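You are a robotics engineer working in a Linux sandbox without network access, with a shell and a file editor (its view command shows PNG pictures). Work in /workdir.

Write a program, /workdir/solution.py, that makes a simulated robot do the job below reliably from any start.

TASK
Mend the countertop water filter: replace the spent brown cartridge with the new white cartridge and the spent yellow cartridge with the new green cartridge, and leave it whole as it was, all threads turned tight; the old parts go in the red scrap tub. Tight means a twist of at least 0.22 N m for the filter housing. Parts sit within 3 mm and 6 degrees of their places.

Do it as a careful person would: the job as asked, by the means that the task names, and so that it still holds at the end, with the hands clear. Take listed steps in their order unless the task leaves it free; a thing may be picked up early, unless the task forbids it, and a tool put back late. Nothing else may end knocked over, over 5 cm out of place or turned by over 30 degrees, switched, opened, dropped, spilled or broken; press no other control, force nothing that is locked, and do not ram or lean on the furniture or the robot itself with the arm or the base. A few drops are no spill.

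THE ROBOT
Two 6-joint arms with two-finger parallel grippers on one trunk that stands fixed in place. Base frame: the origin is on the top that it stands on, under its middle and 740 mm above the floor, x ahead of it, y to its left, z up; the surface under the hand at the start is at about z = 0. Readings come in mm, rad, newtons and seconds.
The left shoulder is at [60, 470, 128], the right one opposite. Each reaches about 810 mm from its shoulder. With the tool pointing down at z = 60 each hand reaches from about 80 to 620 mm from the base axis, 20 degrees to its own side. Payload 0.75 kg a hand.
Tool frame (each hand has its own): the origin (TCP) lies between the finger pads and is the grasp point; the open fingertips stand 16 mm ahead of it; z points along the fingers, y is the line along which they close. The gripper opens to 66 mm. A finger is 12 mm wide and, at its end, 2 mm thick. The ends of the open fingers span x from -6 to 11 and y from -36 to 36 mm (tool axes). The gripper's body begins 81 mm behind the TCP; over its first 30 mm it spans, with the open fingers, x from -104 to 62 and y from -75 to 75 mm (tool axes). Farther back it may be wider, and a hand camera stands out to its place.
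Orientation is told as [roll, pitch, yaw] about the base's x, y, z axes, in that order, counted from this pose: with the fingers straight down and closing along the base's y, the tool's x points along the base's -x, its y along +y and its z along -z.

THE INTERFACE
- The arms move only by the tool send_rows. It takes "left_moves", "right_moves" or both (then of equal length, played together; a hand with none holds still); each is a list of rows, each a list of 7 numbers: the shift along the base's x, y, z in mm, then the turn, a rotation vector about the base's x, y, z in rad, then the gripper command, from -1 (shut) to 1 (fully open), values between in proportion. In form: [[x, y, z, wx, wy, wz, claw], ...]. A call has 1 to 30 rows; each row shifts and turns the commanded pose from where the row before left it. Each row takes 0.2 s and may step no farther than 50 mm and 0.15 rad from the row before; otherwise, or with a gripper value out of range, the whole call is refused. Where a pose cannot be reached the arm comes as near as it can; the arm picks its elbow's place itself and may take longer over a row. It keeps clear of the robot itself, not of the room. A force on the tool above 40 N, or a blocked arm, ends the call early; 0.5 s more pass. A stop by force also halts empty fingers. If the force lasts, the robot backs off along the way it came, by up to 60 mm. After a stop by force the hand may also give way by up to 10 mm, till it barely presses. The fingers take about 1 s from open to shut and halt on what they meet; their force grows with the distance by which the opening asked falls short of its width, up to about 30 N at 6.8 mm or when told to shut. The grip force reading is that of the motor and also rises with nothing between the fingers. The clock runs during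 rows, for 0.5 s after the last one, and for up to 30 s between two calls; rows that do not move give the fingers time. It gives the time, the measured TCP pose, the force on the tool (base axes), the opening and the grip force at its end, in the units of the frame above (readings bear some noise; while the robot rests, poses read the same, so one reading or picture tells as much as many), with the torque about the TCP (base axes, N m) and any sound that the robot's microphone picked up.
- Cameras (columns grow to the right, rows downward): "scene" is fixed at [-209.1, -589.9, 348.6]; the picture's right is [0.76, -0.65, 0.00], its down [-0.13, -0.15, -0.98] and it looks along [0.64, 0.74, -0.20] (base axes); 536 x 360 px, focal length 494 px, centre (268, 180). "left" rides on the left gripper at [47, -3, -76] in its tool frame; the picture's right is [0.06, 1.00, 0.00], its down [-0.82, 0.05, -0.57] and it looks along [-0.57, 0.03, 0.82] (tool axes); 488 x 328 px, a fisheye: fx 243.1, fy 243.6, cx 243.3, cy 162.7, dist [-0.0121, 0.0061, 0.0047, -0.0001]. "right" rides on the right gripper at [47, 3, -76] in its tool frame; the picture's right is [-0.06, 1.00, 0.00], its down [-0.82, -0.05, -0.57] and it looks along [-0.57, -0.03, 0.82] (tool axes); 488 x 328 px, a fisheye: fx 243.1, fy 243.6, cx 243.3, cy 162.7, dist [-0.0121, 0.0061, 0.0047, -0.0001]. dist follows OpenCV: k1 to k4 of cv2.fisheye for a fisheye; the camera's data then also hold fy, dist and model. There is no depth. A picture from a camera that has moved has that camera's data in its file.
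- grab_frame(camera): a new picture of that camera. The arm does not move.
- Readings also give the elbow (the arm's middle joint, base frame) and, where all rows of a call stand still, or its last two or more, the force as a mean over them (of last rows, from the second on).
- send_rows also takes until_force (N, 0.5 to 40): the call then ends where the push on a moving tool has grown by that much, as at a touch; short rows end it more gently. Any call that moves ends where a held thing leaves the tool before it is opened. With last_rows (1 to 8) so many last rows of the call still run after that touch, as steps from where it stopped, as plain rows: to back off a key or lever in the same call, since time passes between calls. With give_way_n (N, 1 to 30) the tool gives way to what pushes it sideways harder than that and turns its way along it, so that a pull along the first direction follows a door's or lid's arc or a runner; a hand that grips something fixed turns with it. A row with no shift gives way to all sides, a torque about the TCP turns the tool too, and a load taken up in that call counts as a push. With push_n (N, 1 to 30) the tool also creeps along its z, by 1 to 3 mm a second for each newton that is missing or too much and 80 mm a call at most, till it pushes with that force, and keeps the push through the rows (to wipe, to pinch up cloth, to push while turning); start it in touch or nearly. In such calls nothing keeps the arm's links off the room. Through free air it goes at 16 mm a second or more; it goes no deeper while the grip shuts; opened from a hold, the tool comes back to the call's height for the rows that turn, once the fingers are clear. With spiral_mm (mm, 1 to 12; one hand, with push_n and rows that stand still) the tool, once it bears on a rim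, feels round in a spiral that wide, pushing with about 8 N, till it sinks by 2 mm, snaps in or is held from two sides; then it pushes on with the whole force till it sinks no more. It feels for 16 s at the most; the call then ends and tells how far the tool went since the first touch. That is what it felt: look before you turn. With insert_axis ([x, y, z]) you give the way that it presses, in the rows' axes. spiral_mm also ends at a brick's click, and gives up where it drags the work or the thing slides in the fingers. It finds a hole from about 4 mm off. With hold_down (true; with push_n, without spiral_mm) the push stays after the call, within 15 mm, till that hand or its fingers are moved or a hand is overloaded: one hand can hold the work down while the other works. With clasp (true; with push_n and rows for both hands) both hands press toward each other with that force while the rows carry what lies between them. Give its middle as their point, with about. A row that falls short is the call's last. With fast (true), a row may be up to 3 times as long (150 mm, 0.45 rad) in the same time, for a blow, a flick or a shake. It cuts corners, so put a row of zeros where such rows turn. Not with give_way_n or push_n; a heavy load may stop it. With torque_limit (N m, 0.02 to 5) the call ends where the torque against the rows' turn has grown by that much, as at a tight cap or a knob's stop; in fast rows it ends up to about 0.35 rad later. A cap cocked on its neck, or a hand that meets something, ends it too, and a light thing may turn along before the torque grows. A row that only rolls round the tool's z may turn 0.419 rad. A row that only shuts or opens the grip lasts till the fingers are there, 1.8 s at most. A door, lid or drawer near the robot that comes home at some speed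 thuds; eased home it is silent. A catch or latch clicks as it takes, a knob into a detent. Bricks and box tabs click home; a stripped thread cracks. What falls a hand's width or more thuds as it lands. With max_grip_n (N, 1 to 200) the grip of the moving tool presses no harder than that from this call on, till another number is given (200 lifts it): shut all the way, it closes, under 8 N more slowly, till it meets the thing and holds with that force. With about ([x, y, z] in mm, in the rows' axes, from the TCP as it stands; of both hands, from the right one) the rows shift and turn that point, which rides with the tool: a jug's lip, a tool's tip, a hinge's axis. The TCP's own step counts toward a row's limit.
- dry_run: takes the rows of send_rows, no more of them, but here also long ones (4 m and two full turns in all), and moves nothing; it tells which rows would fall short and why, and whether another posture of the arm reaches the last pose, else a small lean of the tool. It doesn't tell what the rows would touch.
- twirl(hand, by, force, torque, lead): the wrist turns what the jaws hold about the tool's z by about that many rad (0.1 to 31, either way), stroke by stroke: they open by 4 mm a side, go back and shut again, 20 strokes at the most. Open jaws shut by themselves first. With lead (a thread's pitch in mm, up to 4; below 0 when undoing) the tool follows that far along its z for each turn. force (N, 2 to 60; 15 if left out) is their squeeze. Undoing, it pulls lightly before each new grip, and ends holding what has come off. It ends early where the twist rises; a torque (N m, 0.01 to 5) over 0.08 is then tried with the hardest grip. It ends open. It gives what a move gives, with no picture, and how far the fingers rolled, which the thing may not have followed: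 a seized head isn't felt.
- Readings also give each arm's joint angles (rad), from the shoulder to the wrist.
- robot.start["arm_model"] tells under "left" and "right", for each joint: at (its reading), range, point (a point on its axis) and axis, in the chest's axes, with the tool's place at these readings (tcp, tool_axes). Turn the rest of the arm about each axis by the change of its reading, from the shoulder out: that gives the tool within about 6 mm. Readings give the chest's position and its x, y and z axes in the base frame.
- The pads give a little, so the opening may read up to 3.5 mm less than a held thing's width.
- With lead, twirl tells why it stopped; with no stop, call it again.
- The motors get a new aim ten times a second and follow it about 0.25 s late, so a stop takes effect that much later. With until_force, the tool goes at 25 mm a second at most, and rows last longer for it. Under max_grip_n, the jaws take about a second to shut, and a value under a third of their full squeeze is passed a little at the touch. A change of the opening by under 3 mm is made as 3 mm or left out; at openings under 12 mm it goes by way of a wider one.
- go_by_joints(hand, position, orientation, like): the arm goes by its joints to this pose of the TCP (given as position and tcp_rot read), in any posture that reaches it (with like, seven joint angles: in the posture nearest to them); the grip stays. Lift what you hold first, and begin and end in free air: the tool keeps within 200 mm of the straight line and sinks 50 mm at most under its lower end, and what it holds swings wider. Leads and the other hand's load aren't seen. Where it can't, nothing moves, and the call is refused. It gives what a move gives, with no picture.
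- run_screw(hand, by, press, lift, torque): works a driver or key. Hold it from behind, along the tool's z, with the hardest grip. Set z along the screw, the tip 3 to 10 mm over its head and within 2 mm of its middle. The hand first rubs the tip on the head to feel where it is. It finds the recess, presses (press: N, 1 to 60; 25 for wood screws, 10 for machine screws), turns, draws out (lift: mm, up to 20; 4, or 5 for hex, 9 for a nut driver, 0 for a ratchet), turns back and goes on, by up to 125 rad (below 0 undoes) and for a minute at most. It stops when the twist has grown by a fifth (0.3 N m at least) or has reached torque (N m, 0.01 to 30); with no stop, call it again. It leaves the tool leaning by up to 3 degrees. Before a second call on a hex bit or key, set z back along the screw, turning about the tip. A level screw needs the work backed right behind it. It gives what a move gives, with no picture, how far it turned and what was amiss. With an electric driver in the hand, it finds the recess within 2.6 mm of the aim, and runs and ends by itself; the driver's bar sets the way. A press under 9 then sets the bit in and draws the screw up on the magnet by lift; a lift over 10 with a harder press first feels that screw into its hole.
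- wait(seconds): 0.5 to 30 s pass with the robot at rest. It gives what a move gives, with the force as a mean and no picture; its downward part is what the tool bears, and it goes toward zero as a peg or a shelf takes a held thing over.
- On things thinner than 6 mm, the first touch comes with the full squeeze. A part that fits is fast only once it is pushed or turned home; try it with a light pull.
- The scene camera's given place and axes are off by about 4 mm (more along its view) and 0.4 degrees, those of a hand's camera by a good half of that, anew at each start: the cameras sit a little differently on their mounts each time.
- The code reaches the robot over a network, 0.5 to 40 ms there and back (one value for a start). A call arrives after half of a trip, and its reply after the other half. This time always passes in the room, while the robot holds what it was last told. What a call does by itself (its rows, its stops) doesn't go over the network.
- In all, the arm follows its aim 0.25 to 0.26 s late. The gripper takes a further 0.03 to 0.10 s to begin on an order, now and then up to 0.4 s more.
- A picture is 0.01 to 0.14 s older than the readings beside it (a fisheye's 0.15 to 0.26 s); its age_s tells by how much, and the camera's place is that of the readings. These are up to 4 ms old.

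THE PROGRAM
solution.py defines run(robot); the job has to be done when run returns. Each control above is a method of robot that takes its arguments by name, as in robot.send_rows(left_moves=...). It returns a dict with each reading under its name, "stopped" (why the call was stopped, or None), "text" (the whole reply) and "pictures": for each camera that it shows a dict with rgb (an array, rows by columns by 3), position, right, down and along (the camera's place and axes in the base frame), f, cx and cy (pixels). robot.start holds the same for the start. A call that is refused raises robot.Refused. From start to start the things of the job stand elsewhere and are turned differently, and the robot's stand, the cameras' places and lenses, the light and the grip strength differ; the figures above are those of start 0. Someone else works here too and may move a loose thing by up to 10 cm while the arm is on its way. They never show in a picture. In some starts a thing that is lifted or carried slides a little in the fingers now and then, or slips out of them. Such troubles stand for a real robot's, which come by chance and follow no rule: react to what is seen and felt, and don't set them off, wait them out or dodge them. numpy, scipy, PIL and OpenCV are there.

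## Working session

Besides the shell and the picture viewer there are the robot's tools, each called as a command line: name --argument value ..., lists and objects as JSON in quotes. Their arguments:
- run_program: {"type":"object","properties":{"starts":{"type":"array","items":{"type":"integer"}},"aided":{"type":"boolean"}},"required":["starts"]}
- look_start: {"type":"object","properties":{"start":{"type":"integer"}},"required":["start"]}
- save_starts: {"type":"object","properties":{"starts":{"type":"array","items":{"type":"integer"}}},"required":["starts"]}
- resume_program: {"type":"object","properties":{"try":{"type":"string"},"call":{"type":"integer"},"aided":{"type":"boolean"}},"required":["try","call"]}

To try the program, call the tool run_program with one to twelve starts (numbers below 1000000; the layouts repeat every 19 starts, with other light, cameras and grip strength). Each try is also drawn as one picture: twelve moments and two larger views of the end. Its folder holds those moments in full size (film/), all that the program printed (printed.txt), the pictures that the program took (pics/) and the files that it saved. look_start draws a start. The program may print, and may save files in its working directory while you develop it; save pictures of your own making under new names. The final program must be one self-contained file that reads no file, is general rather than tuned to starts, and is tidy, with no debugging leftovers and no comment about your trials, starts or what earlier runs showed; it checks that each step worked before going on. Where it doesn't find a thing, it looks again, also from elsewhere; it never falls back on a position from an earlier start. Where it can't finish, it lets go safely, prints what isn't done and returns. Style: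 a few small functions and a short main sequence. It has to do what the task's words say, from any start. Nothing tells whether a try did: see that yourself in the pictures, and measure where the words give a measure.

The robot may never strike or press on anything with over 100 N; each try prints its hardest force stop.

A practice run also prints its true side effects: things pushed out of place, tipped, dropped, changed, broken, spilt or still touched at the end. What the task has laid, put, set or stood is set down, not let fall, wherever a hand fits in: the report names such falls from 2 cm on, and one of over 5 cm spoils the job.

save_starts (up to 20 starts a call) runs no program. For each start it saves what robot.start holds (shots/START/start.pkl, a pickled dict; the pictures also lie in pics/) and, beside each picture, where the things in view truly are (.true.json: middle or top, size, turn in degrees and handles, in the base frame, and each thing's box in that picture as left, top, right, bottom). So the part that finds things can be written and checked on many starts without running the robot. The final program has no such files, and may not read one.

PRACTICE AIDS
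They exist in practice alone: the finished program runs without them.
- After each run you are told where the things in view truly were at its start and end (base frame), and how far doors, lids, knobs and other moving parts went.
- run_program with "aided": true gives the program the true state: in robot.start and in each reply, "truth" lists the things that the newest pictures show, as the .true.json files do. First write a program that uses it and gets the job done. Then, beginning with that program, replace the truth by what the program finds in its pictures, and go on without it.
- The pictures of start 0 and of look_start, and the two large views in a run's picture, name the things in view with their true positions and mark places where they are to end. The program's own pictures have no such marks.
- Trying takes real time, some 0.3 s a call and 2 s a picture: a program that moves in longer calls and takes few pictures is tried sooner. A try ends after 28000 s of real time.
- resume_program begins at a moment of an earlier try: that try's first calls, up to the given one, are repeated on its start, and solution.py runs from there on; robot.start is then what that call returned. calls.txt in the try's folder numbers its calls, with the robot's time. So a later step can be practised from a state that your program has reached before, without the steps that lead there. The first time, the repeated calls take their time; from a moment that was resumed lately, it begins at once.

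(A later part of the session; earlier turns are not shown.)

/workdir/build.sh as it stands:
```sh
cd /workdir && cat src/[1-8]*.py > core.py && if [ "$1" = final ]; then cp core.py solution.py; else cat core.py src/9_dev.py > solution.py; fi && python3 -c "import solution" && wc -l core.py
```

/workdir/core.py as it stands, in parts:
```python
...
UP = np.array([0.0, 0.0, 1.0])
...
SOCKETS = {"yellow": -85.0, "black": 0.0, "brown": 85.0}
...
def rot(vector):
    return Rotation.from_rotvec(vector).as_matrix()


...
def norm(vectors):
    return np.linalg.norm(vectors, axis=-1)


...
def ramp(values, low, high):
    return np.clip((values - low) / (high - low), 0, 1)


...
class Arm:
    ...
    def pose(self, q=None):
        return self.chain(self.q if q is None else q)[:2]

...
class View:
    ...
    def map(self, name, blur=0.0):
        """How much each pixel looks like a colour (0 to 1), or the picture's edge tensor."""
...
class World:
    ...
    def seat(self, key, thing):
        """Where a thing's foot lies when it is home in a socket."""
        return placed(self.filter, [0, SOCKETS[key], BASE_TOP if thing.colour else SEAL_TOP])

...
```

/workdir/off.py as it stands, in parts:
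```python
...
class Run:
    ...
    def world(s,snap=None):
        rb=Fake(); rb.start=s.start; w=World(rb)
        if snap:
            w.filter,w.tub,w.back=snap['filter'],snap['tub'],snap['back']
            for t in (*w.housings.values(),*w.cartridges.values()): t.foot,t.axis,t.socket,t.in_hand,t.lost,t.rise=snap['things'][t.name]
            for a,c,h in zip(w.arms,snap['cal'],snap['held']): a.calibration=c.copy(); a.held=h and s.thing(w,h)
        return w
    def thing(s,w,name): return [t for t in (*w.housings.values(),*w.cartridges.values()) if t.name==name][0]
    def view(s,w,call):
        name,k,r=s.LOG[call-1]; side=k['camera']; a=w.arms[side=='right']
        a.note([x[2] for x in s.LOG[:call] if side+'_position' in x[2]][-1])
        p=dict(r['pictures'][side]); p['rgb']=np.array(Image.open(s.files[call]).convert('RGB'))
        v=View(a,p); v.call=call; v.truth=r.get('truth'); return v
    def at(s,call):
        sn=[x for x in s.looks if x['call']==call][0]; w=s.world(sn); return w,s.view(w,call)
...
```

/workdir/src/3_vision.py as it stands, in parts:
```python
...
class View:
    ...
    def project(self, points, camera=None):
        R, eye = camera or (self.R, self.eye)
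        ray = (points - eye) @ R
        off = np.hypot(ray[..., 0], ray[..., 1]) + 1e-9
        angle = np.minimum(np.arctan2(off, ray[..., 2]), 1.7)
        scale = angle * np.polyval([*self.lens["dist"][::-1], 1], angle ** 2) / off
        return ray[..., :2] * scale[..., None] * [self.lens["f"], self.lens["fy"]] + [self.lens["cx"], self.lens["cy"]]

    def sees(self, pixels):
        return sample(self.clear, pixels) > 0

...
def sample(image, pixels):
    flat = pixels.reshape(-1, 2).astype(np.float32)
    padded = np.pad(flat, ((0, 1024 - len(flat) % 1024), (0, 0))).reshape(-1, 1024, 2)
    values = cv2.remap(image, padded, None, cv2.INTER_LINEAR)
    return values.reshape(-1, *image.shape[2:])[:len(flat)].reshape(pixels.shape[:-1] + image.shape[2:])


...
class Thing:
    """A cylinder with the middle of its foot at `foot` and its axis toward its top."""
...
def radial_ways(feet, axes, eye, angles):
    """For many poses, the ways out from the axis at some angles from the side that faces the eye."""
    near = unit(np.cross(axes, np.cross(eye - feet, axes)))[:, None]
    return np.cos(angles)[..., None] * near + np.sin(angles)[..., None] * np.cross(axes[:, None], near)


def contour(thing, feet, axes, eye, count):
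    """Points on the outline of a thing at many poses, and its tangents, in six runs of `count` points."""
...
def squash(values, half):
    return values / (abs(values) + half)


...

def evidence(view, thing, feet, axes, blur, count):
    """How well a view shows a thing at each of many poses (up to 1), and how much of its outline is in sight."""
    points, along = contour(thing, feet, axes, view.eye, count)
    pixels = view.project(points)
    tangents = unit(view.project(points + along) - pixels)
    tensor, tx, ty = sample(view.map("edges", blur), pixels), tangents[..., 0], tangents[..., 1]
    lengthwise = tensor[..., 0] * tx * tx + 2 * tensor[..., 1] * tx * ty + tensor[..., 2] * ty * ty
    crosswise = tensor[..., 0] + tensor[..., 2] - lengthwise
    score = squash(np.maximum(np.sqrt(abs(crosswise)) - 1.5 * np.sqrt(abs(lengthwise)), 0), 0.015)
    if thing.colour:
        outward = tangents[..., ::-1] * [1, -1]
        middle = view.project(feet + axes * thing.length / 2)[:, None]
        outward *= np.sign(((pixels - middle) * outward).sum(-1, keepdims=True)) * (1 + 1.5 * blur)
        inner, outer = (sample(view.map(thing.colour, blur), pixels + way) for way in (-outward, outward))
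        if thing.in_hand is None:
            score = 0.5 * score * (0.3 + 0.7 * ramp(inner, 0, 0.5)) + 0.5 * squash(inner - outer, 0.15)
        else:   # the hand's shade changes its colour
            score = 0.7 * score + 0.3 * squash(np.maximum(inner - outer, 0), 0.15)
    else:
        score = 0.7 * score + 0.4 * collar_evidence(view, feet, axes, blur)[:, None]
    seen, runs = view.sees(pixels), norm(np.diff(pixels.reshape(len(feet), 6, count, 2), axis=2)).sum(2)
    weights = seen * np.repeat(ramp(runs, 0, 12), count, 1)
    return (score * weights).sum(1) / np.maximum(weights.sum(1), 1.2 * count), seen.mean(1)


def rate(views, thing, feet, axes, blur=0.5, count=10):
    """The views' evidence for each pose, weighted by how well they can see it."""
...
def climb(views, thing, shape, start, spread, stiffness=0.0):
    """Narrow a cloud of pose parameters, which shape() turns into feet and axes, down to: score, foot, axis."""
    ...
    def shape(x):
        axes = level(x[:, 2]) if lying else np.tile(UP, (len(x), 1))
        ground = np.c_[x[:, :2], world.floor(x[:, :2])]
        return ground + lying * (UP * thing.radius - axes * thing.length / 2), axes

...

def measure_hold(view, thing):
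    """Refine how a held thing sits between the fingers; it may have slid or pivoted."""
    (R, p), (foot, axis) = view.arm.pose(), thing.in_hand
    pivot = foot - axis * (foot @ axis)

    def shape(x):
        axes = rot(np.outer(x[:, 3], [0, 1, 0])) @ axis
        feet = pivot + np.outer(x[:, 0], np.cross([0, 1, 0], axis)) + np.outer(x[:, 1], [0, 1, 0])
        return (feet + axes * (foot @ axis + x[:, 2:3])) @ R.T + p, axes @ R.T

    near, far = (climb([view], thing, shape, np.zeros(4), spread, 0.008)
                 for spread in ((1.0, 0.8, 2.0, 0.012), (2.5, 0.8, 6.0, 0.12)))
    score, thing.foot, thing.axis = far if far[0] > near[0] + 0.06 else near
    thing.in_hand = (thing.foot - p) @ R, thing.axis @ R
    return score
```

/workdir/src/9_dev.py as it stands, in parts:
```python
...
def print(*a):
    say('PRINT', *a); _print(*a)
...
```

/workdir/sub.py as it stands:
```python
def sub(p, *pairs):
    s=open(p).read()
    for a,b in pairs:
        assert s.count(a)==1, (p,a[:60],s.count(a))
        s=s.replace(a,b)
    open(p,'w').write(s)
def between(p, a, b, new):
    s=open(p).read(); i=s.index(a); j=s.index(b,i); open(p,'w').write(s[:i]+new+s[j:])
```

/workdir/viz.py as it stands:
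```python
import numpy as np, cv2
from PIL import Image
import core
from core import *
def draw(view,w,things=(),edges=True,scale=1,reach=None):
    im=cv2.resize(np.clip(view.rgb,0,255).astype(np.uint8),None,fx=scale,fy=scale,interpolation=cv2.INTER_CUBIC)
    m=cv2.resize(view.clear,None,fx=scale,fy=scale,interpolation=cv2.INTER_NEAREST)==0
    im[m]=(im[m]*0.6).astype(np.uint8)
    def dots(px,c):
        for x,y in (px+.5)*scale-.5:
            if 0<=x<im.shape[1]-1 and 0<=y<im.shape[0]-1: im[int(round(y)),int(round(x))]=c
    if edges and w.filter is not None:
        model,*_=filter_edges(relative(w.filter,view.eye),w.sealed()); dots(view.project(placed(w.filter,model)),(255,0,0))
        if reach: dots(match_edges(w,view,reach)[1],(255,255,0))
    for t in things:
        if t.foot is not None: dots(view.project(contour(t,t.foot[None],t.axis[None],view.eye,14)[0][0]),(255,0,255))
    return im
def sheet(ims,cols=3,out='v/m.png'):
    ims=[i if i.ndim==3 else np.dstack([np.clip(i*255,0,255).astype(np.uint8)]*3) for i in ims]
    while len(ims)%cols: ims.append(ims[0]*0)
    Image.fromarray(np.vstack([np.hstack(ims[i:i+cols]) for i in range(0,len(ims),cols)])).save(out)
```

View /workdir/v/m.png

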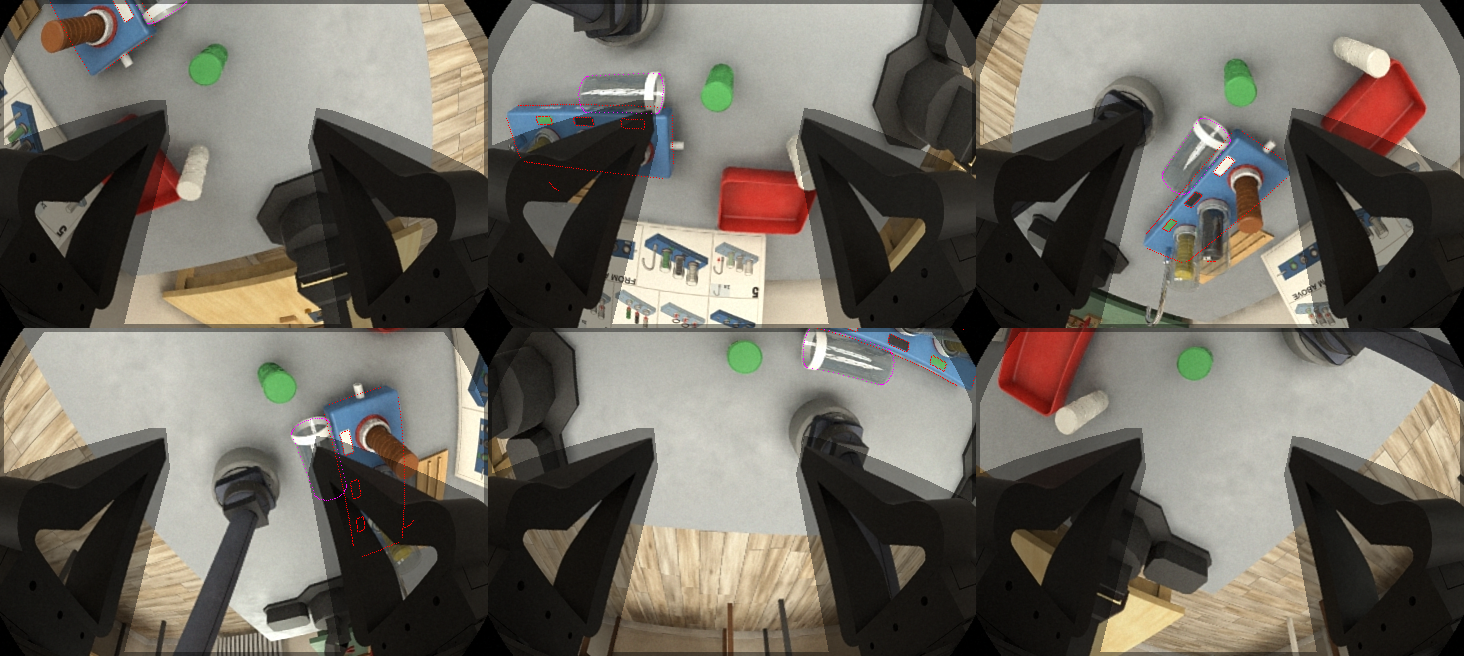

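```bash
cd /workdir && cat > t16.py <<'E'
from off import *
def sc(w,views,key):
    h=w.housings[key]; seat=w.seat(key,h); out=[]
    for cut in (0,30):
        t=Thing('x',(27.,112.-cut)); foot=seat+UP*(cut+4)
        out.append(climb(views,t,lambda x:(foot+x,np.tile(UP,(len(x),1))),np.zeros(3),(1.,1.,3.),0.01)[0])
    return '%.2f/%.2f'%tuple(out)
r=Run('018_start7')
for sn in [x for x in r.SNAP if x['kind']=='relocate' and x['call']>80][:3]:
    w=r.world(sn); views=[r.view(w,c) for c in sn['views']]; print(sn['call'],[(k,sc(w,views,k)) for k in SOCKETS])
for n in ('018_start1','018_start2','018_start6','018_start8','018_start9','014_start4','014_start5'):
    r=Run(n); sn=[x for x in r.SNAP if x['kind']=='open_housing'][0]; w=r.world(sn); v=[r.view(w,x['call']) for x in r.looks[:20]]
    print(n,'far',[sc(w,v[:12],k) for k in SOCKETS],'near',[sc(w,v[12:],k) for k in SOCKETS],end=' ')
    for sn in r.looks[20:]:
        if sn['things']['housing of the brown cartridge'][2] is None and sn['things']['white cartridge'][2] and not any(sn['held']):
            w,v=r.at(sn['call']); print('bare',sc(w,[v],'brown')); break
E
python3 t16.py
```

```text
122 [('yellow', '0.44/0.24'), ('black', '0.62/0.29'), ('brown', '0.55/0.14')]
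153 [('yellow', '0.40/0.33'), ('black', '0.65/0.30'), ('brown', '0.38/0.39')]
185 [('yellow', '0.39/0.34'), ('black', '0.65/0.31'), ('brown', '0.42/0.41')]
018_start1 far ['0.64/0.37', '0.43/0.22', '0.54/0.28'] near ['0.63/0.40', '0.64/0.32', '0.53/0.39'] bare 0.49/0.44
018_start2 far ['0.53/0.38', '0.57/0.37', '0.49/0.27'] near ['0.56/0.43', '0.60/0.32', '0.55/0.43'] bare 0.43/0.44
018_start6 far ['0.58/0.22', '0.48/0.21', '0.58/0.43'] near ['0.57/0.40', '0.64/0.33', '0.53/0.45'] bare 0.45/0.45
018_start8 far ['0.55/0.21', '0.45/0.19', '0.56/0.35'] near ['0.53/0.40', '0.64/0.30', '0.43/0.38'] bare 0.49/0.45
018_start9 far ['0.62/0.37', '0.56/0.18', '0.57/0.22'] near ['0.62/0.39', '0.66/0.36', '0.58/0.37'] bare 0.45/0.46
014_start4 far ['0.67/0.36', '0.53/0.19', '0.54/0.25'] near ['0.53/0.42', '0.64/0.35', '0.52/0.40'] bare 0.49/0.43
014_start5 far ['0.66/0.37', '0.57/0.19', '0.50/0.16'] near ['0.49/0.42', '0.66/0.35', '0.55/0.38'] bare 0.45/0.43
```

```bash
cd /workdir && cat > t17.py <<'E'
from off import *
ims=[]
for n in ('018_start1','018_start6','018_start9'):
    r=Run(n); k=0
    for sn in r.looks:
        if not sn['things']['brown cartridge'][2] and abs(sn['things']['brown cartridge'][1][2])<.1 and sn['things']['brown cartridge'][3] is None:
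            w,v=r.at(sn['call']); t=w.cartridges['brown']; x,y=v.project(t.at(.5)[None])[0].astype(int)
            if 50<x<438 and 50<y<278 and v.sees(np.array([[x,y]]))[0] and (v.eye-t.foot)@t.axis<-20 and k<2:
                ims.append(cv2.resize(v.rgb[y-50:y+50,x-50:x+50].astype(np.uint8)[...,::-1],None,fx=2.5,fy=2.5,interpolation=cv2.INTER_CUBIC)); k+=1
f=sorted(glob.glob('runs/018_start7/film/*'))[-1]; im=cv2.imread(f); print(f,im.shape,len(ims))
h,wd=im.shape[:2]; ims.append(cv2.resize(im[int(h*.62):int(h*.62)+int(h*.33),int(wd*.22):int(wd*.22)+int(h*.33)],(250,250),interpolation=cv2.INTER_CUBIC))
r=Run('018_start7'); im=cv2.imread(r.files[max(r.files)])
cv2.imwrite('v/m.png',np.hstack(ims))
E
python3 t17.py; ls runs/018_start7/film | tr '\n' ' '
```

```text
runs/018_start7/film/11_452s.png (400, 640, 3) 2
00_0s.png 01_21s.png 02_45s.png 03_74s.png 04_96s.png 05_140s.png 06_169s.png 07_215s.png 08_253s.png 09_316s.png 10_373s.png 11_452s.png 
```

View /workdir/v/m.png

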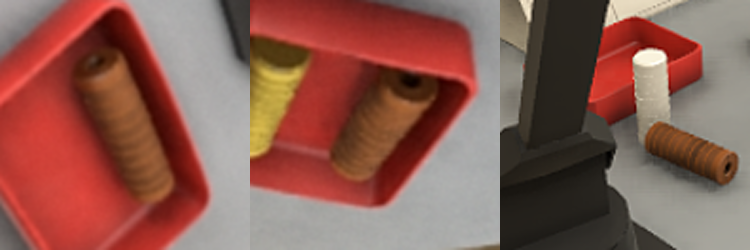

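```bash
cd /workdir && m() { grep -B$3 -m1 "Mishap.*$2" runs/$1/trace.txt | grep -v " roll \| grip " | sed 's/ T \[[^]]*\]//; s/  */ /g; s/housing of the//' | cut -c1-150; echo; }; m 018_start1 "get round" 9; m 018_start1 thread 12; m 018_start8 thread 12; m 018_start6 socket 14
```

```text
[307 t=520] choose right 24 5 room 14
[310 t=530] swing r 2 p [140.7 92.3 186.2] tip z 186.2 F [-2.1, -18.8, -5.1] j6 0.10 gap 53.0 
[311 t=532] line r 1 p [142.1 92.2 138.8] tip z 138.8 miss [ 0.8 0.2 -1.2] 0.3 F [-2.6, -22.6, -5.9] j6 0.10 gap 53.0 
[313 t=533] see green cartridge 0.84 standing 20 [140. 90.8 0. ]
[313 t=533] track green cartridge est [140. 90.8 47.5] tilt 0.0 err [-2. 1.8 -0.5] truetilt 0
[314 t=534] line r 1 p [140.4 92.6 121.5] tip z 121.5 miss [0.4 1.8 3.5] 0.8 F [1.5, 5.3, 3.6] j6 0.10 gap 53.0 
[315 t=535] settle r 1 p [139.9 89.5 117.5] tip z 117.5 miss [-0.1 -1.4 -0.5] 0.8 F [-1.8, -23.1, -5.0] j6 0.10 gap 53.0 
[316 t=536] line r 1 p [140.1 91.1 67. ] tip z 67.0 miss [ 0.2 0.3 -13. ] 1.0 F [3.7, 25.3, 0.8] j6 0.10 gap 53.0 
[316 t=536] PRINT Mishap: the right fingers don't get round the green cartridge

[401 t=659] settle r 1 p [ 246.3 -102.8 237.6] tip z 143.3 miss [-0.6 -1. 0. ] 0.9 F [4.0, 10.7, 2.7] j6 1.09 gap 52.8 
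[402 t=662] line r 1 p [ 246.1 -102.7 159.8] tip z 65.5 miss [-0.4 0.3 -1.5] 0.2 F [0.8, 1.5, 4.2] j6 1.08 gap 52.8 
[404 t=662] hold  yellow cartridge 0.82 [ 0.3 0.1 94.2] -0.5 gap 52.8 est [ 246. -102.7 121.6] tilt 0.8 err [-3. 3.3 0.6] truetilt 0
[404 t=662] align 1 True filter [249. -16.9] -0.2 fit 179/0.98 err [-1. 3.1]
[405 t=664] settle r 1 p [ 246.9 -102. 157.6] tip z 63.4 miss [-0.5 -0.2 -2.2] 0.7 F [-0.9, 0.9, 1.7] j6 1.08 gap 52.8 
[406 t=665] line r 1 p [ 246.8 -102. 150.8] tip z 56.6 miss [ 0.5 -0.1 2.6] 0.1 F [2.6, 0.8, 4.2] j6 1.08 gap 52.8 
[408 t=667] lower r 2 p [ 246.9 -101.9 146.1] tip z 51.9 F [3.1, 4.1, 13.5] j6 1.08 gap 52.8 0.8549606209165432
[410 t=670] on_thread False [ 247.6 -102.5 52.7] -0.04 est [ 246. -102.7 121.6] tilt 0.8 err [-4. 2.3 13.6] truetilt 0
[411 t=671] lower r 1 p [ 246.7 -102.3 146.9] tip z 52.7 F [0.0, 0.8, 0.2] j6 0.84 gap 52.8 1.6784708148348386
[413 t=674] on_thread False [ 247.8 -102.1 53.9] -0.08 est [ 246. -102.7 121.6] tilt 0.8 err [-4. 1.3 13.6] truetilt 0
[413 t=674] PRINT Mishap: the  yellow cartridge doesn't find its thread

[370 t=624] settle r 1 p [240.5 -55.1 235.1] tip z 139.8 miss [ 1. -0.8 0.7] 0.3 F [5.7, 11.7, 2.4] j6 1.14 gap 53.0 
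[371 t=627] line r 1 p [239.4 -54.2 164.7] tip z 69.4 miss [-0.7 0.5 2.4] 0.4 F [0.0, -0.1, 3.1] j6 1.14 gap 53.0 
[373 t=628] hold  yellow cartridge 0.82 [-0.6 0.2 95.2] 0.2 gap 53.0 est [238.9 -53. 125.5] tilt 0.5 err [-9.1 2. 2.5] truetilt 0
[373 t=628] align 1 True filter [243.3 32.2] -0.5 fit 175/0.97 err [-6.7 2.2]
[376 t=631] settle r 3 p [239.9 -53.7 161.7] tip z 66.5 miss [-0.1 -0.1 -3. ] 0.4 F [-0.9, -2.3, 0.2] j6 1.14 gap 53.0 
[377 t=633] line r 1 p [241.1 -50.9 152.9] tip z 57.7 miss [1.5 3.4 3.7] 0.9 F [0.8, 1.3, 2.6] j6 1.14 gap 53.0 
[379 t=635] lower r 2 p [240.6 -53.6 149. ] tip z 53.9 F [2.7, 4.1, 13.0] j6 1.14 gap 53.3 2.8718504570450847
[381 t=639] on_thread False [242.4 -53.5 53.7] -0.17 est [238.9 -53. 125.5] tilt 0.5 err [-11.1 1. 18.5] truetilt 0
[382 t=640] lower r 1 p [241.4 -54.2 148.9] tip z 53.8 F [2.9, 8.4, 5.6] j6 0.90 gap 53.3 2.7601309579929136
[384 t=644] on_thread False [241.8 -53. 54.1] -0.15 est [238.9 -53. 125.5] tilt 0.5 err [-11.1 1. 18.5] truetilt 0
[384 t=644] PRINT Mishap: the  yellow cartridge doesn't find its thread

[360 t=578] line r 1 p [112.3 47.5 252.8] tip z 173.1 miss [-2.2 1.6 -2. ] 0.3 F [-1.4, -4.6, -4.1] j6 1.47 gap 31.0 
[361 t=581] swing r 1 p [261.3 -55.1 260.3] tip z 180.4 F [6.7, 16.9, 6.5] j6 1.12 gap 31.0 
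[362 t=583] line r 1 p [262. -54.9 168.7] tip z 88.9 miss [0.3 0.6 4.9] 0.6 F [1.9, 3.3, 3.5] j6 1.11 gap 31.0 
[364 t=584] hold green cartridge 0.63 [14.1 0.4 80.8] -10.7 gap 31.0 est [256.7 -54.7 134. ] tilt 10.5 err [-1.3 0.3 -1. ] truetilt 3
[364 t=584] align 1 True filter [255.5 28.6] -1.3 fit 130/0.92 err [ 5.5 -1.4]
[365 t=586] line r 1 p [253.3 -57.7 169.6] tip z 87.6 miss [ 0.5 -0.8 0.3] 0.2 F [5.5, 13.3, 1.3] j6 1.23 gap 31.0 
[365 t=586] settle r 1 p [253.3 -57.7 169.6] tip z 87.6 miss [ 0.5 -0.8 0.3] 0.2 F [5.5, 13.3, 1.3] j6 1.23 gap 31.0 
[366 t=588] line r 1 p [252.1 -58. 147.1] tip z 65.1 miss [-0.3 -1.3 0.1] 0.1 F [1.3, 0.2, 2.5] j6 1.25 gap 31.0 
[368 t=588] hold green cartridge 0.60 [17.5 1.4 79.2] -12.3 gap 31.0 est [251.3 -55.6 112.6] tilt 1.6 err [-3.7 1.4 -0.4] truetilt 11
[368 t=588] align 1 True filter [255.7 29.8] -1.3 fit 59/0.72 err [ 5.7 -0.2]
[369 t=590] line r 1 p [253.2 -55.5 145.7] tip z 64.6 miss [-1.1 1.1 -0.6] 0.2 F [2.7, 3.7, 2.6] j6 1.25 gap 31.0 
[370 t=590] settle r 2 p [253.5 -56.2 145.2] tip z 64.1 miss [-0.6 0.3 -1.1] 0.0 F [1.3, -0.7, 1.0] j6 1.26 gap 31.0 
[371 t=592] line r 1 p [255.1 -53.8 142.2] tip z 61.1 miss [1.7 3.3 7.1] 0.6 F [1.1, 3.0, 8.9] j6 1.26 gap 31.0 
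[373 t=594] lower r 2 p [259.8 -53. 141.9] tip z 60.8 F [2.9, 3.6, 17.1] j6 1.26 gap 30.8 22.82800725776991
[373 t=594] PRINT Mishap: the green cartridge doesn't go into its socket
```

```bash
cd /workdir && grep " hold green" runs/018_start6/trace.txt | cut -c1-130 | sed 's/  */ /g'; grep " hold white" runs/014_start4/trace.txt | cut -c1-130| sed 's/  */ /g'; cat > t18.py <<'E'
from off import *
ims=[]
for a in sys.argv[1:]:
    n,c=a.split(':'); r=Run(n); w,v=r.at(int(c)); t=v.arm.held; R,p=v.arm.pose(); prior=t.in_hand
    s=measure_hold(v,t); S=3; x0,y0=160,70
    im=cv2.resize(v.rgb[y0:y0+230,x0:x0+160].astype(np.uint8)[...,::-1],None,fx=S,fy=S,interpolation=cv2.INTER_CUBIC)
    def dots(foot,axis,col):
        P=contour(t,foot[None],axis[None],v.eye,10)[0]; px=v.project(P.reshape(-1,3))
        for q,ok in zip(px,v.sees(px)): cv2.circle(im,tuple(np.round((q-[x0,y0]+.5)*S-.5).astype(int)),2 if ok else 1,col,-1)
    dots(t.foot,t.axis,(0,0,255)); dots(p+R@prior[0],R@prior[1],(255,255,0)); ims.append(im)
    print(a,'%.2f'%s,'prior %.2f'%rate([v],t,(p+R@prior[0])[None],(R@prior[1])[None])[0],prior[0],t.in_hand[0])
cv2.imwrite('v/m.png',np.hstack(ims))
E
```

```text
[329 t=531] hold green cartridge 0.79 [ 0.6 0.1 79.1] 0.1 gap 30.8 est [129.9 219.4 89.8] tilt 0.3 err [ 8.9 -1.6 -0.2] true
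[332 t=535] hold green cartridge 0.82 [ 0.4 0.1 79.2] 0.2 gap 30.8 est [120.7 48.5 90.3] tilt 0.3 err [ 7.7 -1.5 1.3] true
[359 t=574] hold green cartridge 0.65 [ 0.9 -1.5 79.9] -0.1 gap 31.0 est [114.1 51. 85.5] tilt 0.5 err [ 5.1 -0. 0.5] tru
[364 t=584] hold green cartridge 0.63 [14.1 0.4 80.8] -10.7 gap 31.0 est [256.7 -54.7 134. ] tilt 10.5 err [-1.3 0.3 -1. ] t
[368 t=588] hold green cartridge 0.60 [17.5 1.4 79.2] -12.3 gap 31.0 est [251.3 -55.6 112.6] tilt 1.6 err [-3.7 1.4 -0.4] tr
[377 t=600] hold green cartridge 0.58 [28.2 2. 73.5] -20.2 gap 30.8 est [249.7 -53.9 134.2] tilt 7.5 err [-6.3 1.1 3.2] tr
[382 t=604] hold green cartridge 0.57 [31. 2.9 71.3] -21.4 gap 30.8 est [249.9 -55.5 111.2] tilt 1.4 err [-9.1 2.5 2.2] tr
[394 t=624] hold green cartridge 0.59 [ 9.4 -0.2 79.1] -6.5 gap 30.8 est [ 17.4 -210.2 87.9] tilt 14.4 err [ 2.4 1.8 -0.1]
[415 t=648] hold green cartridge 0.82 [ 0.2 -0.1 79.8] -0.4 gap 30.6 est [ 9.5 -203.6 86.6] tilt 0.4 err [ 2.5 1.4 -1.4] 
[420 t=657] hold green cartridge 0.81 [ 0.2 -0.1 80.3] -0.4 gap 30.6 est [253.6 -57.5 124.5] tilt 0.3 err [ 2.6 -1.5 0.5] tru
[428 t=664] hold green cartridge 0.80 [ 0.3 -0.1 80.4] -0.5 gap 30.6 est [254.6 -53.6 116. ] tilt 0.5 err [ 3.6 -1.6 0. ] tru
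[150 t=239] hold white cartridge 0.68 [ 0. -0.2 77.4] 0.0 gap 30.6 est [152. -79.2 86.1] tilt 0.8 err [-5. 1.8 -0.9] true
[155 t=248] hold white cartridge 0.74 [15.4 1.3 75.7] -11.5 gap 30.6 est [292. 13.4 135.3] tilt 11.2 err [-10. 0.4 0.3
[159 t=253] hold white cartridge 0.61 [27.3 2.6 71. ] -21.4 gap 30.6 est [292. 16. 114.3] tilt 9.8 err [-13. 2. 0.3]
[172 t=272] hold white cartridge 0.43 [ 1.8 0.8 77.9] -2.6 gap 30.2 est [ 68.4 125.4 92.2] tilt 19.0 err [-0.6 1.4 0.2] tr
[190 t=292] hold white cartridge 0.67 [ 0.5 0.1 79.3] -0.2 gap 30.2 est [ 58.4 131.9 86.3] tilt 0.4 err [-2.6 0.9 0.3] tru
[195 t=301] hold white cartridge 0.69 [ 0.1 0.5 79.5] -0.2 gap 30.2 est [298.6 12.8 123.6] tilt 0.7 err [-3.4 -0.2 -0.4] tru
[202 t=307] hold white cartridge 0.66 [ 0.7 0.1 79.4] -0.4 gap 30.2 est [295.8 12.9 117.3] tilt 0.6 err [-4.2 -1.1 0.3] tru
```

```bash
cd /workdir && python3 t18.py 018_start6:364 018_start6:368 014_start4:155 014_start4:159
```

```text
018_start6:364 0.63 prior 0.54 [ 0.9 -1.5 79.9] [14.1  0.4 80.8]
018_start6:368 0.60 prior 0.43 [14.1  0.4 80.8] [17.5  1.4 79.2]
014_start4:155 0.74 prior 0.64 [ 0.  -0.2 77.4] [15.4  1.3 75.7]
014_start4:159 0.61 prior 0.36 [15.4  1.3 75.7] [27.3  2.6 71. ]
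```

View /workdir/v/m.png

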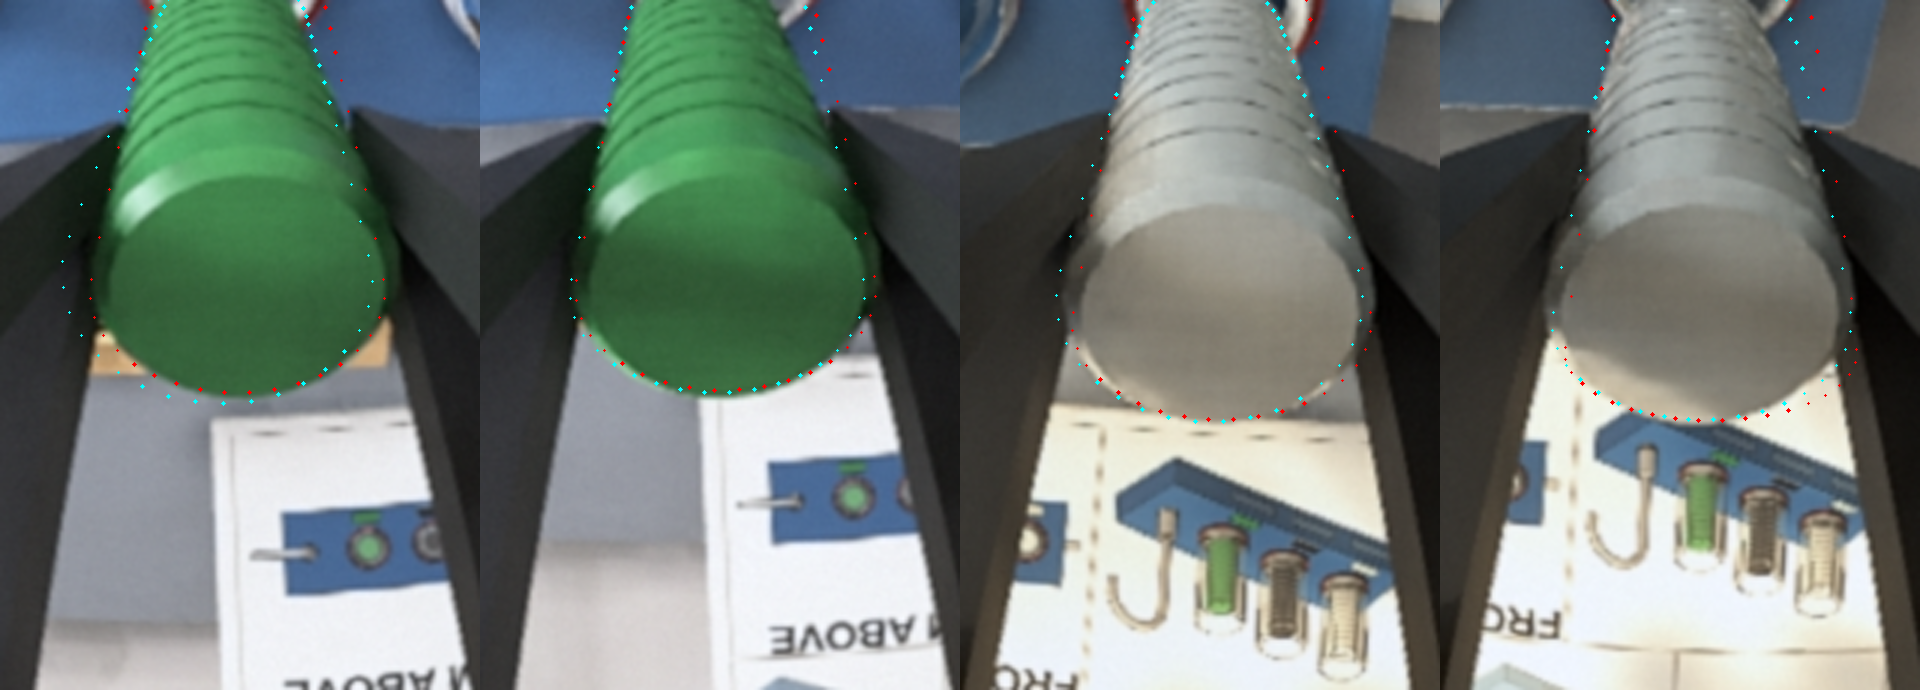

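```bash
cd /workdir && cat > bh.py <<'E'
from off import *
import core,os
def load():
    if os.path.exists('bh.pkl'): return pickle.load(open('bh.pkl','rb'))
    out=[]
    for d in sorted(glob.glob('runs/01[348]_*')):
        r=Run(d); first=None
        for sn in r.looks:
            h=sn['held'][sn['side']=='right']
            if not h: first=None; continue
            w,v=r.at(sn['call']); t=v.arm.held
            if first is None or first[0]!=h: first=(h,t.in_hand)
            T=[x for x in v.truth or [] if (t.colour or 'housing') in x['name'] and 'centre' in x]
            if not T or len([o for o in out if o[0]==d[5:] and o[4].name==h])>5: continue
            T=min(T,key=lambda x:norm(x['centre']-v.arm.pose()[1])); v.arm.robot=None; v.rgb=v.rgb.astype(np.uint8)
            out.append((d[5:],sn['call'],v,first[1],t,T))
    pickle.dump(out,open('bh.pkl','wb')); return out
def perturb(h,ang,dz,dx):
    foot,axis=h; piv=foot-axis*(foot@axis); a=rot(np.array([0,ang,0]))@axis
    return piv+np.cross([0,1,0],axis)*dx+a*(foot@axis+dz),a
def job(i):
    d,c,v,h,t,T=DATA[i]; v.rgb=v.rgb.astype(np.float32); v.maps={}; rng=np.random.default_rng(i); res=[]
    for k in range(3):
        t.in_hand=h if k==0 else perturb(h,rng.choice([-1,1])*rng.uniform(.04,.2),rng.uniform(-8,4),rng.uniform(-2,2))
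        s=core.measure_hold(v,t); res.append((s,*t.in_hand,np.degrees(np.arccos(np.clip(t.axis[2],-1,1)))))
    v.maps={}; return res
if __name__=='__main__':
    from multiprocessing import Pool
    DATA=load(); kinds=sys.argv[1].split(','); idx=[i for i,x in enumerate(DATA) if (x[4].colour or 'housing') in kinds]
    R=Pool(2).map(job,idx); pickle.dump((idx,R),open('bh_res.pkl','wb'))
    for kind in kinds:
        sel=[(DATA[i],r) for i,r in zip(idx,R) if (DATA[i][4].colour or 'housing')==kind]
        off=np.array([norm(r[0][1]-x[3][0]) for x,r in sel]); e=np.array([norm((r[k][1]-r[0][1])[:2]) for x,r in sel for k in (1,2)])
        print(kind,len(sel),'min score %.2f'%min(r[0][0] for x,r in sel),'moved>5:',[(x[0][4:],x[1],int(o),round(r[0][3]),x[5]['tilt']) for (x,r),o in zip(sel,off) if o>5][:7],'| recover >1.5: %.2f >3: %.2f'%((e>1.5).mean(),(e>3).mean()))
E
export OMP_NUM_THREADS=1 OPENBLAS_NUM_THREADS=1; time python3 bh.py white,green,housing,brown,yellow
```

```text
white 38 min score 0.53 moved>5: [('start0', 170, 14, 10, 1), ('start4', 155, 15, 11, 1)] | recover >1.5: 0.22 >3: 0.21
green 41 min score 0.57 moved>5: [('start0', 342, 6, 4, 3), ('start6', 364, 13, 10, 3), ('start6', 368, 18, 4, 11), ('start6', 377, 6, 9, 7)] | recover >1.5: 0.09 >3: 0.02
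housing 115 min score 0.61 moved>5: [('start3', 261, 8, 4, 3), ('start6', 100, 5, 0, 1), ('start1', 98, 9, 1, 0), ('start2', 98, 9, 2, 3), ('start2', 248, 8, 2, 1), ('start7', 98, 9, 1, 1), ('start8', 249, 7, 3, 1)] | recover >1.5: 0.07 >3: 0.00
brown 24 min score 0.66 moved>5: [('start6', 126, 8, 5, 2), ('start6', 133, 8, 4, 1)] | recover >1.5: 0.42 >3: 0.19
yellow 34 min score 0.31 moved>5: [('start3', 386, 11, 8, 1), ('start3', 391, 11, 71, 63), ('start2', 328, 12, 8, 2)] | recover >1.5: 0.28 >3: 0.12
real	0m51.994s
user	1m26.802s
sys	0m2.765s
```

```bash
cd /workdir && cat > t19.py <<'E'
from bh import *
DATA=load(); idx,R=pickle.load(open('bh_res.pkl','rb')); ims=[]; kinds=sys.argv[1].split(',')
for i,r in zip(idx,R):
    d,c,v,h,t,T=DATA[i]; v.rgb=v.rgb.astype(np.float32)
    bad=[k for k in (1,2) if norm((r[k][1]-r[0][1])[:2])>3]
    if not bad or (t.colour or 'housing') not in kinds: continue
    k=bad[0]; Rr,p=v.arm.pose(); S=2; x0,y0=175,0
    im=cv2.resize(v.rgb[y0:y0+290,x0:x0+140].astype(np.uint8)[...,::-1],None,fx=S,fy=S,interpolation=cv2.INTER_CUBIC)
    for j,col in ((0,(255,255,0)),(k,(0,0,255))):
        P=contour(t,(p+Rr@r[j][1])[None],(Rr@r[j][2])[None],v.eye,10)[0]
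        for q in v.project(P.reshape(-1,3)): cv2.circle(im,tuple(np.round((q-[x0,y0]+.5)*S-.5).astype(int)),1,col,-1)
    cv2.putText(im,'%.2f %.2f'%(r[0][0],r[k][0]),(3,570),0,0.6,(0,255,255),2); ims.append(im)
print(len(ims)); cv2.imwrite('v/m.png',np.hstack(ims[::max(1,len(ims)//6)][:6]))
E
python3 t19.py white,green
```

```text
14
```

View /workdir/v/m.png

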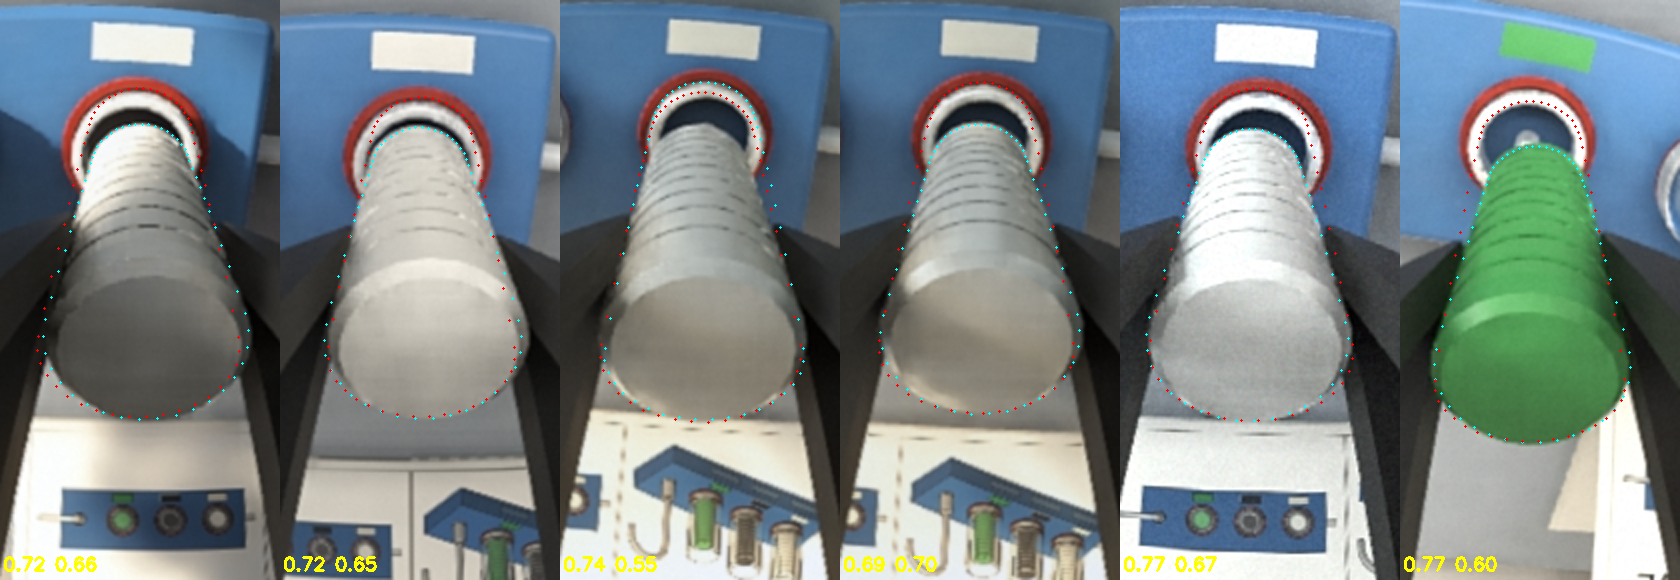

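```bash
cd /workdir && python3 - <<'E'
from sub import *
sub('src/3_vision.py',
("""            score = 0.7 * score + 0.3 * squash(np.maximum(inner - outer, 0), 0.15)
""","""            score = 0.7 * score + 0.3 * squash(np.maximum(inner - outer, 0), 0.15)
            score -= foreign_share(view, thing, feet, axes)[:, None]
"""),
("""def evidence(""",'''def foreign_share(view, thing, feet, axes):
    """How much of a cartridge's lower side would have a colour that it can't have."""
    out = radial_ways(feet, axes, view.eye, np.linspace(-0.9, 0.9, 5))
    pixels = view.project(np.hstack([(feet + axes * height)[:, None] + thing.radius * out for height in (9, 16, 24, 33)]))
    if thing.colour == "white":
        foreign = np.maximum(sample(view.map("blue"), pixels), ramp(sample(view.map("glow"), pixels), -1.1, -1.5))
    else:
        foreign = ramp(sample(view.map(thing.colour), pixels), 0.3, 0)
    return 0.7 * (foreign * view.sees(pixels)).mean(1)


def evidence('''))
between('src/3_vision.py','def measure_hold','    thing.in_hand = (thing.foot - p)','''def measure_hold(view, thing):
    """Refine how a held thing sits between the fingers; it may have slid or pivoted."""
    R, p = view.arm.pose()
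    foot, axis = thing.in_hand[0] * [1, 0, 1], thing.in_hand[1]
    pivot = foot - axis * (foot @ axis)

    def shape(x):
        axes = rot(np.outer(x[:, 3], [0, 1, 0])) @ axis
        feet = pivot + np.outer(x[:, 0], np.cross([0, 1, 0], axis)) + np.outer(x[:, 1], [0, 1, 0])
        return (feet + axes * (foot @ axis + x[:, 2:3])) @ R.T + p, axes @ R.T

    near = climb([view], thing, shape, np.zeros(4), (1.0, 0.8, 2.0, 0.012), 0.008)
    far = max((climb([view], thing, shape, [0, 0, 0, turn], (2.0, 0.8, 6.0, 0.05), 0.008)
               for turn in (-0.2, -0.1, 0, 0.1, 0.2)), key=lambda one: one[0])
    score, thing.foot, thing.axis = far if far[0] > near[0] + 0.06 else near
''')
E
sh build.sh; export OMP_NUM_THREADS=1 OPENBLAS_NUM_THREADS=1; time python3 bh.py white,green,housing,brown,yellow
```

```text
1406 core.py
white 38 min score 0.53 moved>5: [] | recover >1.5: 0.07 >3: 0.05
green 41 min score 0.50 moved>5: [('start0', 342, 5, 4, 3), ('start6', 377, 6, 8, 7)] | recover >1.5: 0.07 >3: 0.02
housing 115 min score 0.61 moved>5: [('start3', 261, 8, 4, 3), ('start6', 100, 5, 0, 1), ('start1', 98, 9, 1, 0), ('start2', 98, 9, 2, 3), ('start2', 248, 8, 2, 1), ('start6', 270, 9, 2, 1), ('start7', 98, 9, 1, 1)] | recover >1.5: 0.08 >3: 0.00
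brown 24 min score 0.57 moved>5: [('start6', 126, 9, 5, 2)] | recover >1.5: 0.33 >3: 0.17
yellow 34 min score 0.66 moved>5: [('start3', 386, 11, 8, 1), ('start3', 391, 25, 47, 63), ('start2', 328, 23, 15, 2), ('start2', 335, 23, 48, 63)] | recover >1.5: 0.18 >3: 0.12
real	2m15.318s
user	4m0.479s
sys	0m1.978s
```

```bash
cd /workdir && cat > t20.py <<'E'
from bh import *
DATA=load(); idx,R=pickle.load(open('bh_res.pkl','rb')); ims=[]
for i,r in zip(idx,R):
    d,c,v,h,t,T=DATA[i]; v.rgb=v.rgb.astype(np.float32)
    if t.colour not in('yellow','brown') or norm(r[0][1]-h[0])<5: continue
    Rr,p=v.arm.pose(); S=1.6; x0,y0=165,0
    im=cv2.resize(v.rgb[y0:y0+328,x0:x0+160].astype(np.uint8)[...,::-1],None,fx=S,fy=S,interpolation=cv2.INTER_CUBIC)
    for (f,a),col in ((h,(255,255,0)),(r[0][1:3],(0,0,255))):
        P=contour(t,(p+Rr@f)[None],(Rr@a)[None],v.eye,10)[0]
        for q in v.project(P.reshape(-1,3)): cv2.circle(im,tuple(np.round((q-[x0,y0]+.5)*S-.5).astype(int)),1,col,-1)
    print(d,c,h[1],r[0][2],'%.2f prior %.2f'%(r[0][0],rate([v],t,(p+Rr@h[0])[None],(Rr@h[1])[None])[0])); ims.append(im)
cv2.imwrite('v/m.png',np.hstack(ims))
E
python3 t20.py
```

```text
014_start3 386 [ 0.6 -0.  -0.8] [ 0.7  0.  -0.7] 0.86 prior 0.27
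014_start3 391 [ 0.6 -0.  -0.8] [ 0.4  0.  -0.9] 0.84 prior 0.24
014_start6 126 [-0.6 -0.  -0.8] [-0.5 -0.  -0.9] 0.75 prior 0.35
018_start2 328 [ 0.6  0.  -0.8] [ 0.4  0.  -0.9] 0.83 prior 0.26
018_start2 335 [ 0.6  0.  -0.8] [ 0.4 -0.  -0.9] 0.80 prior 0.26
```

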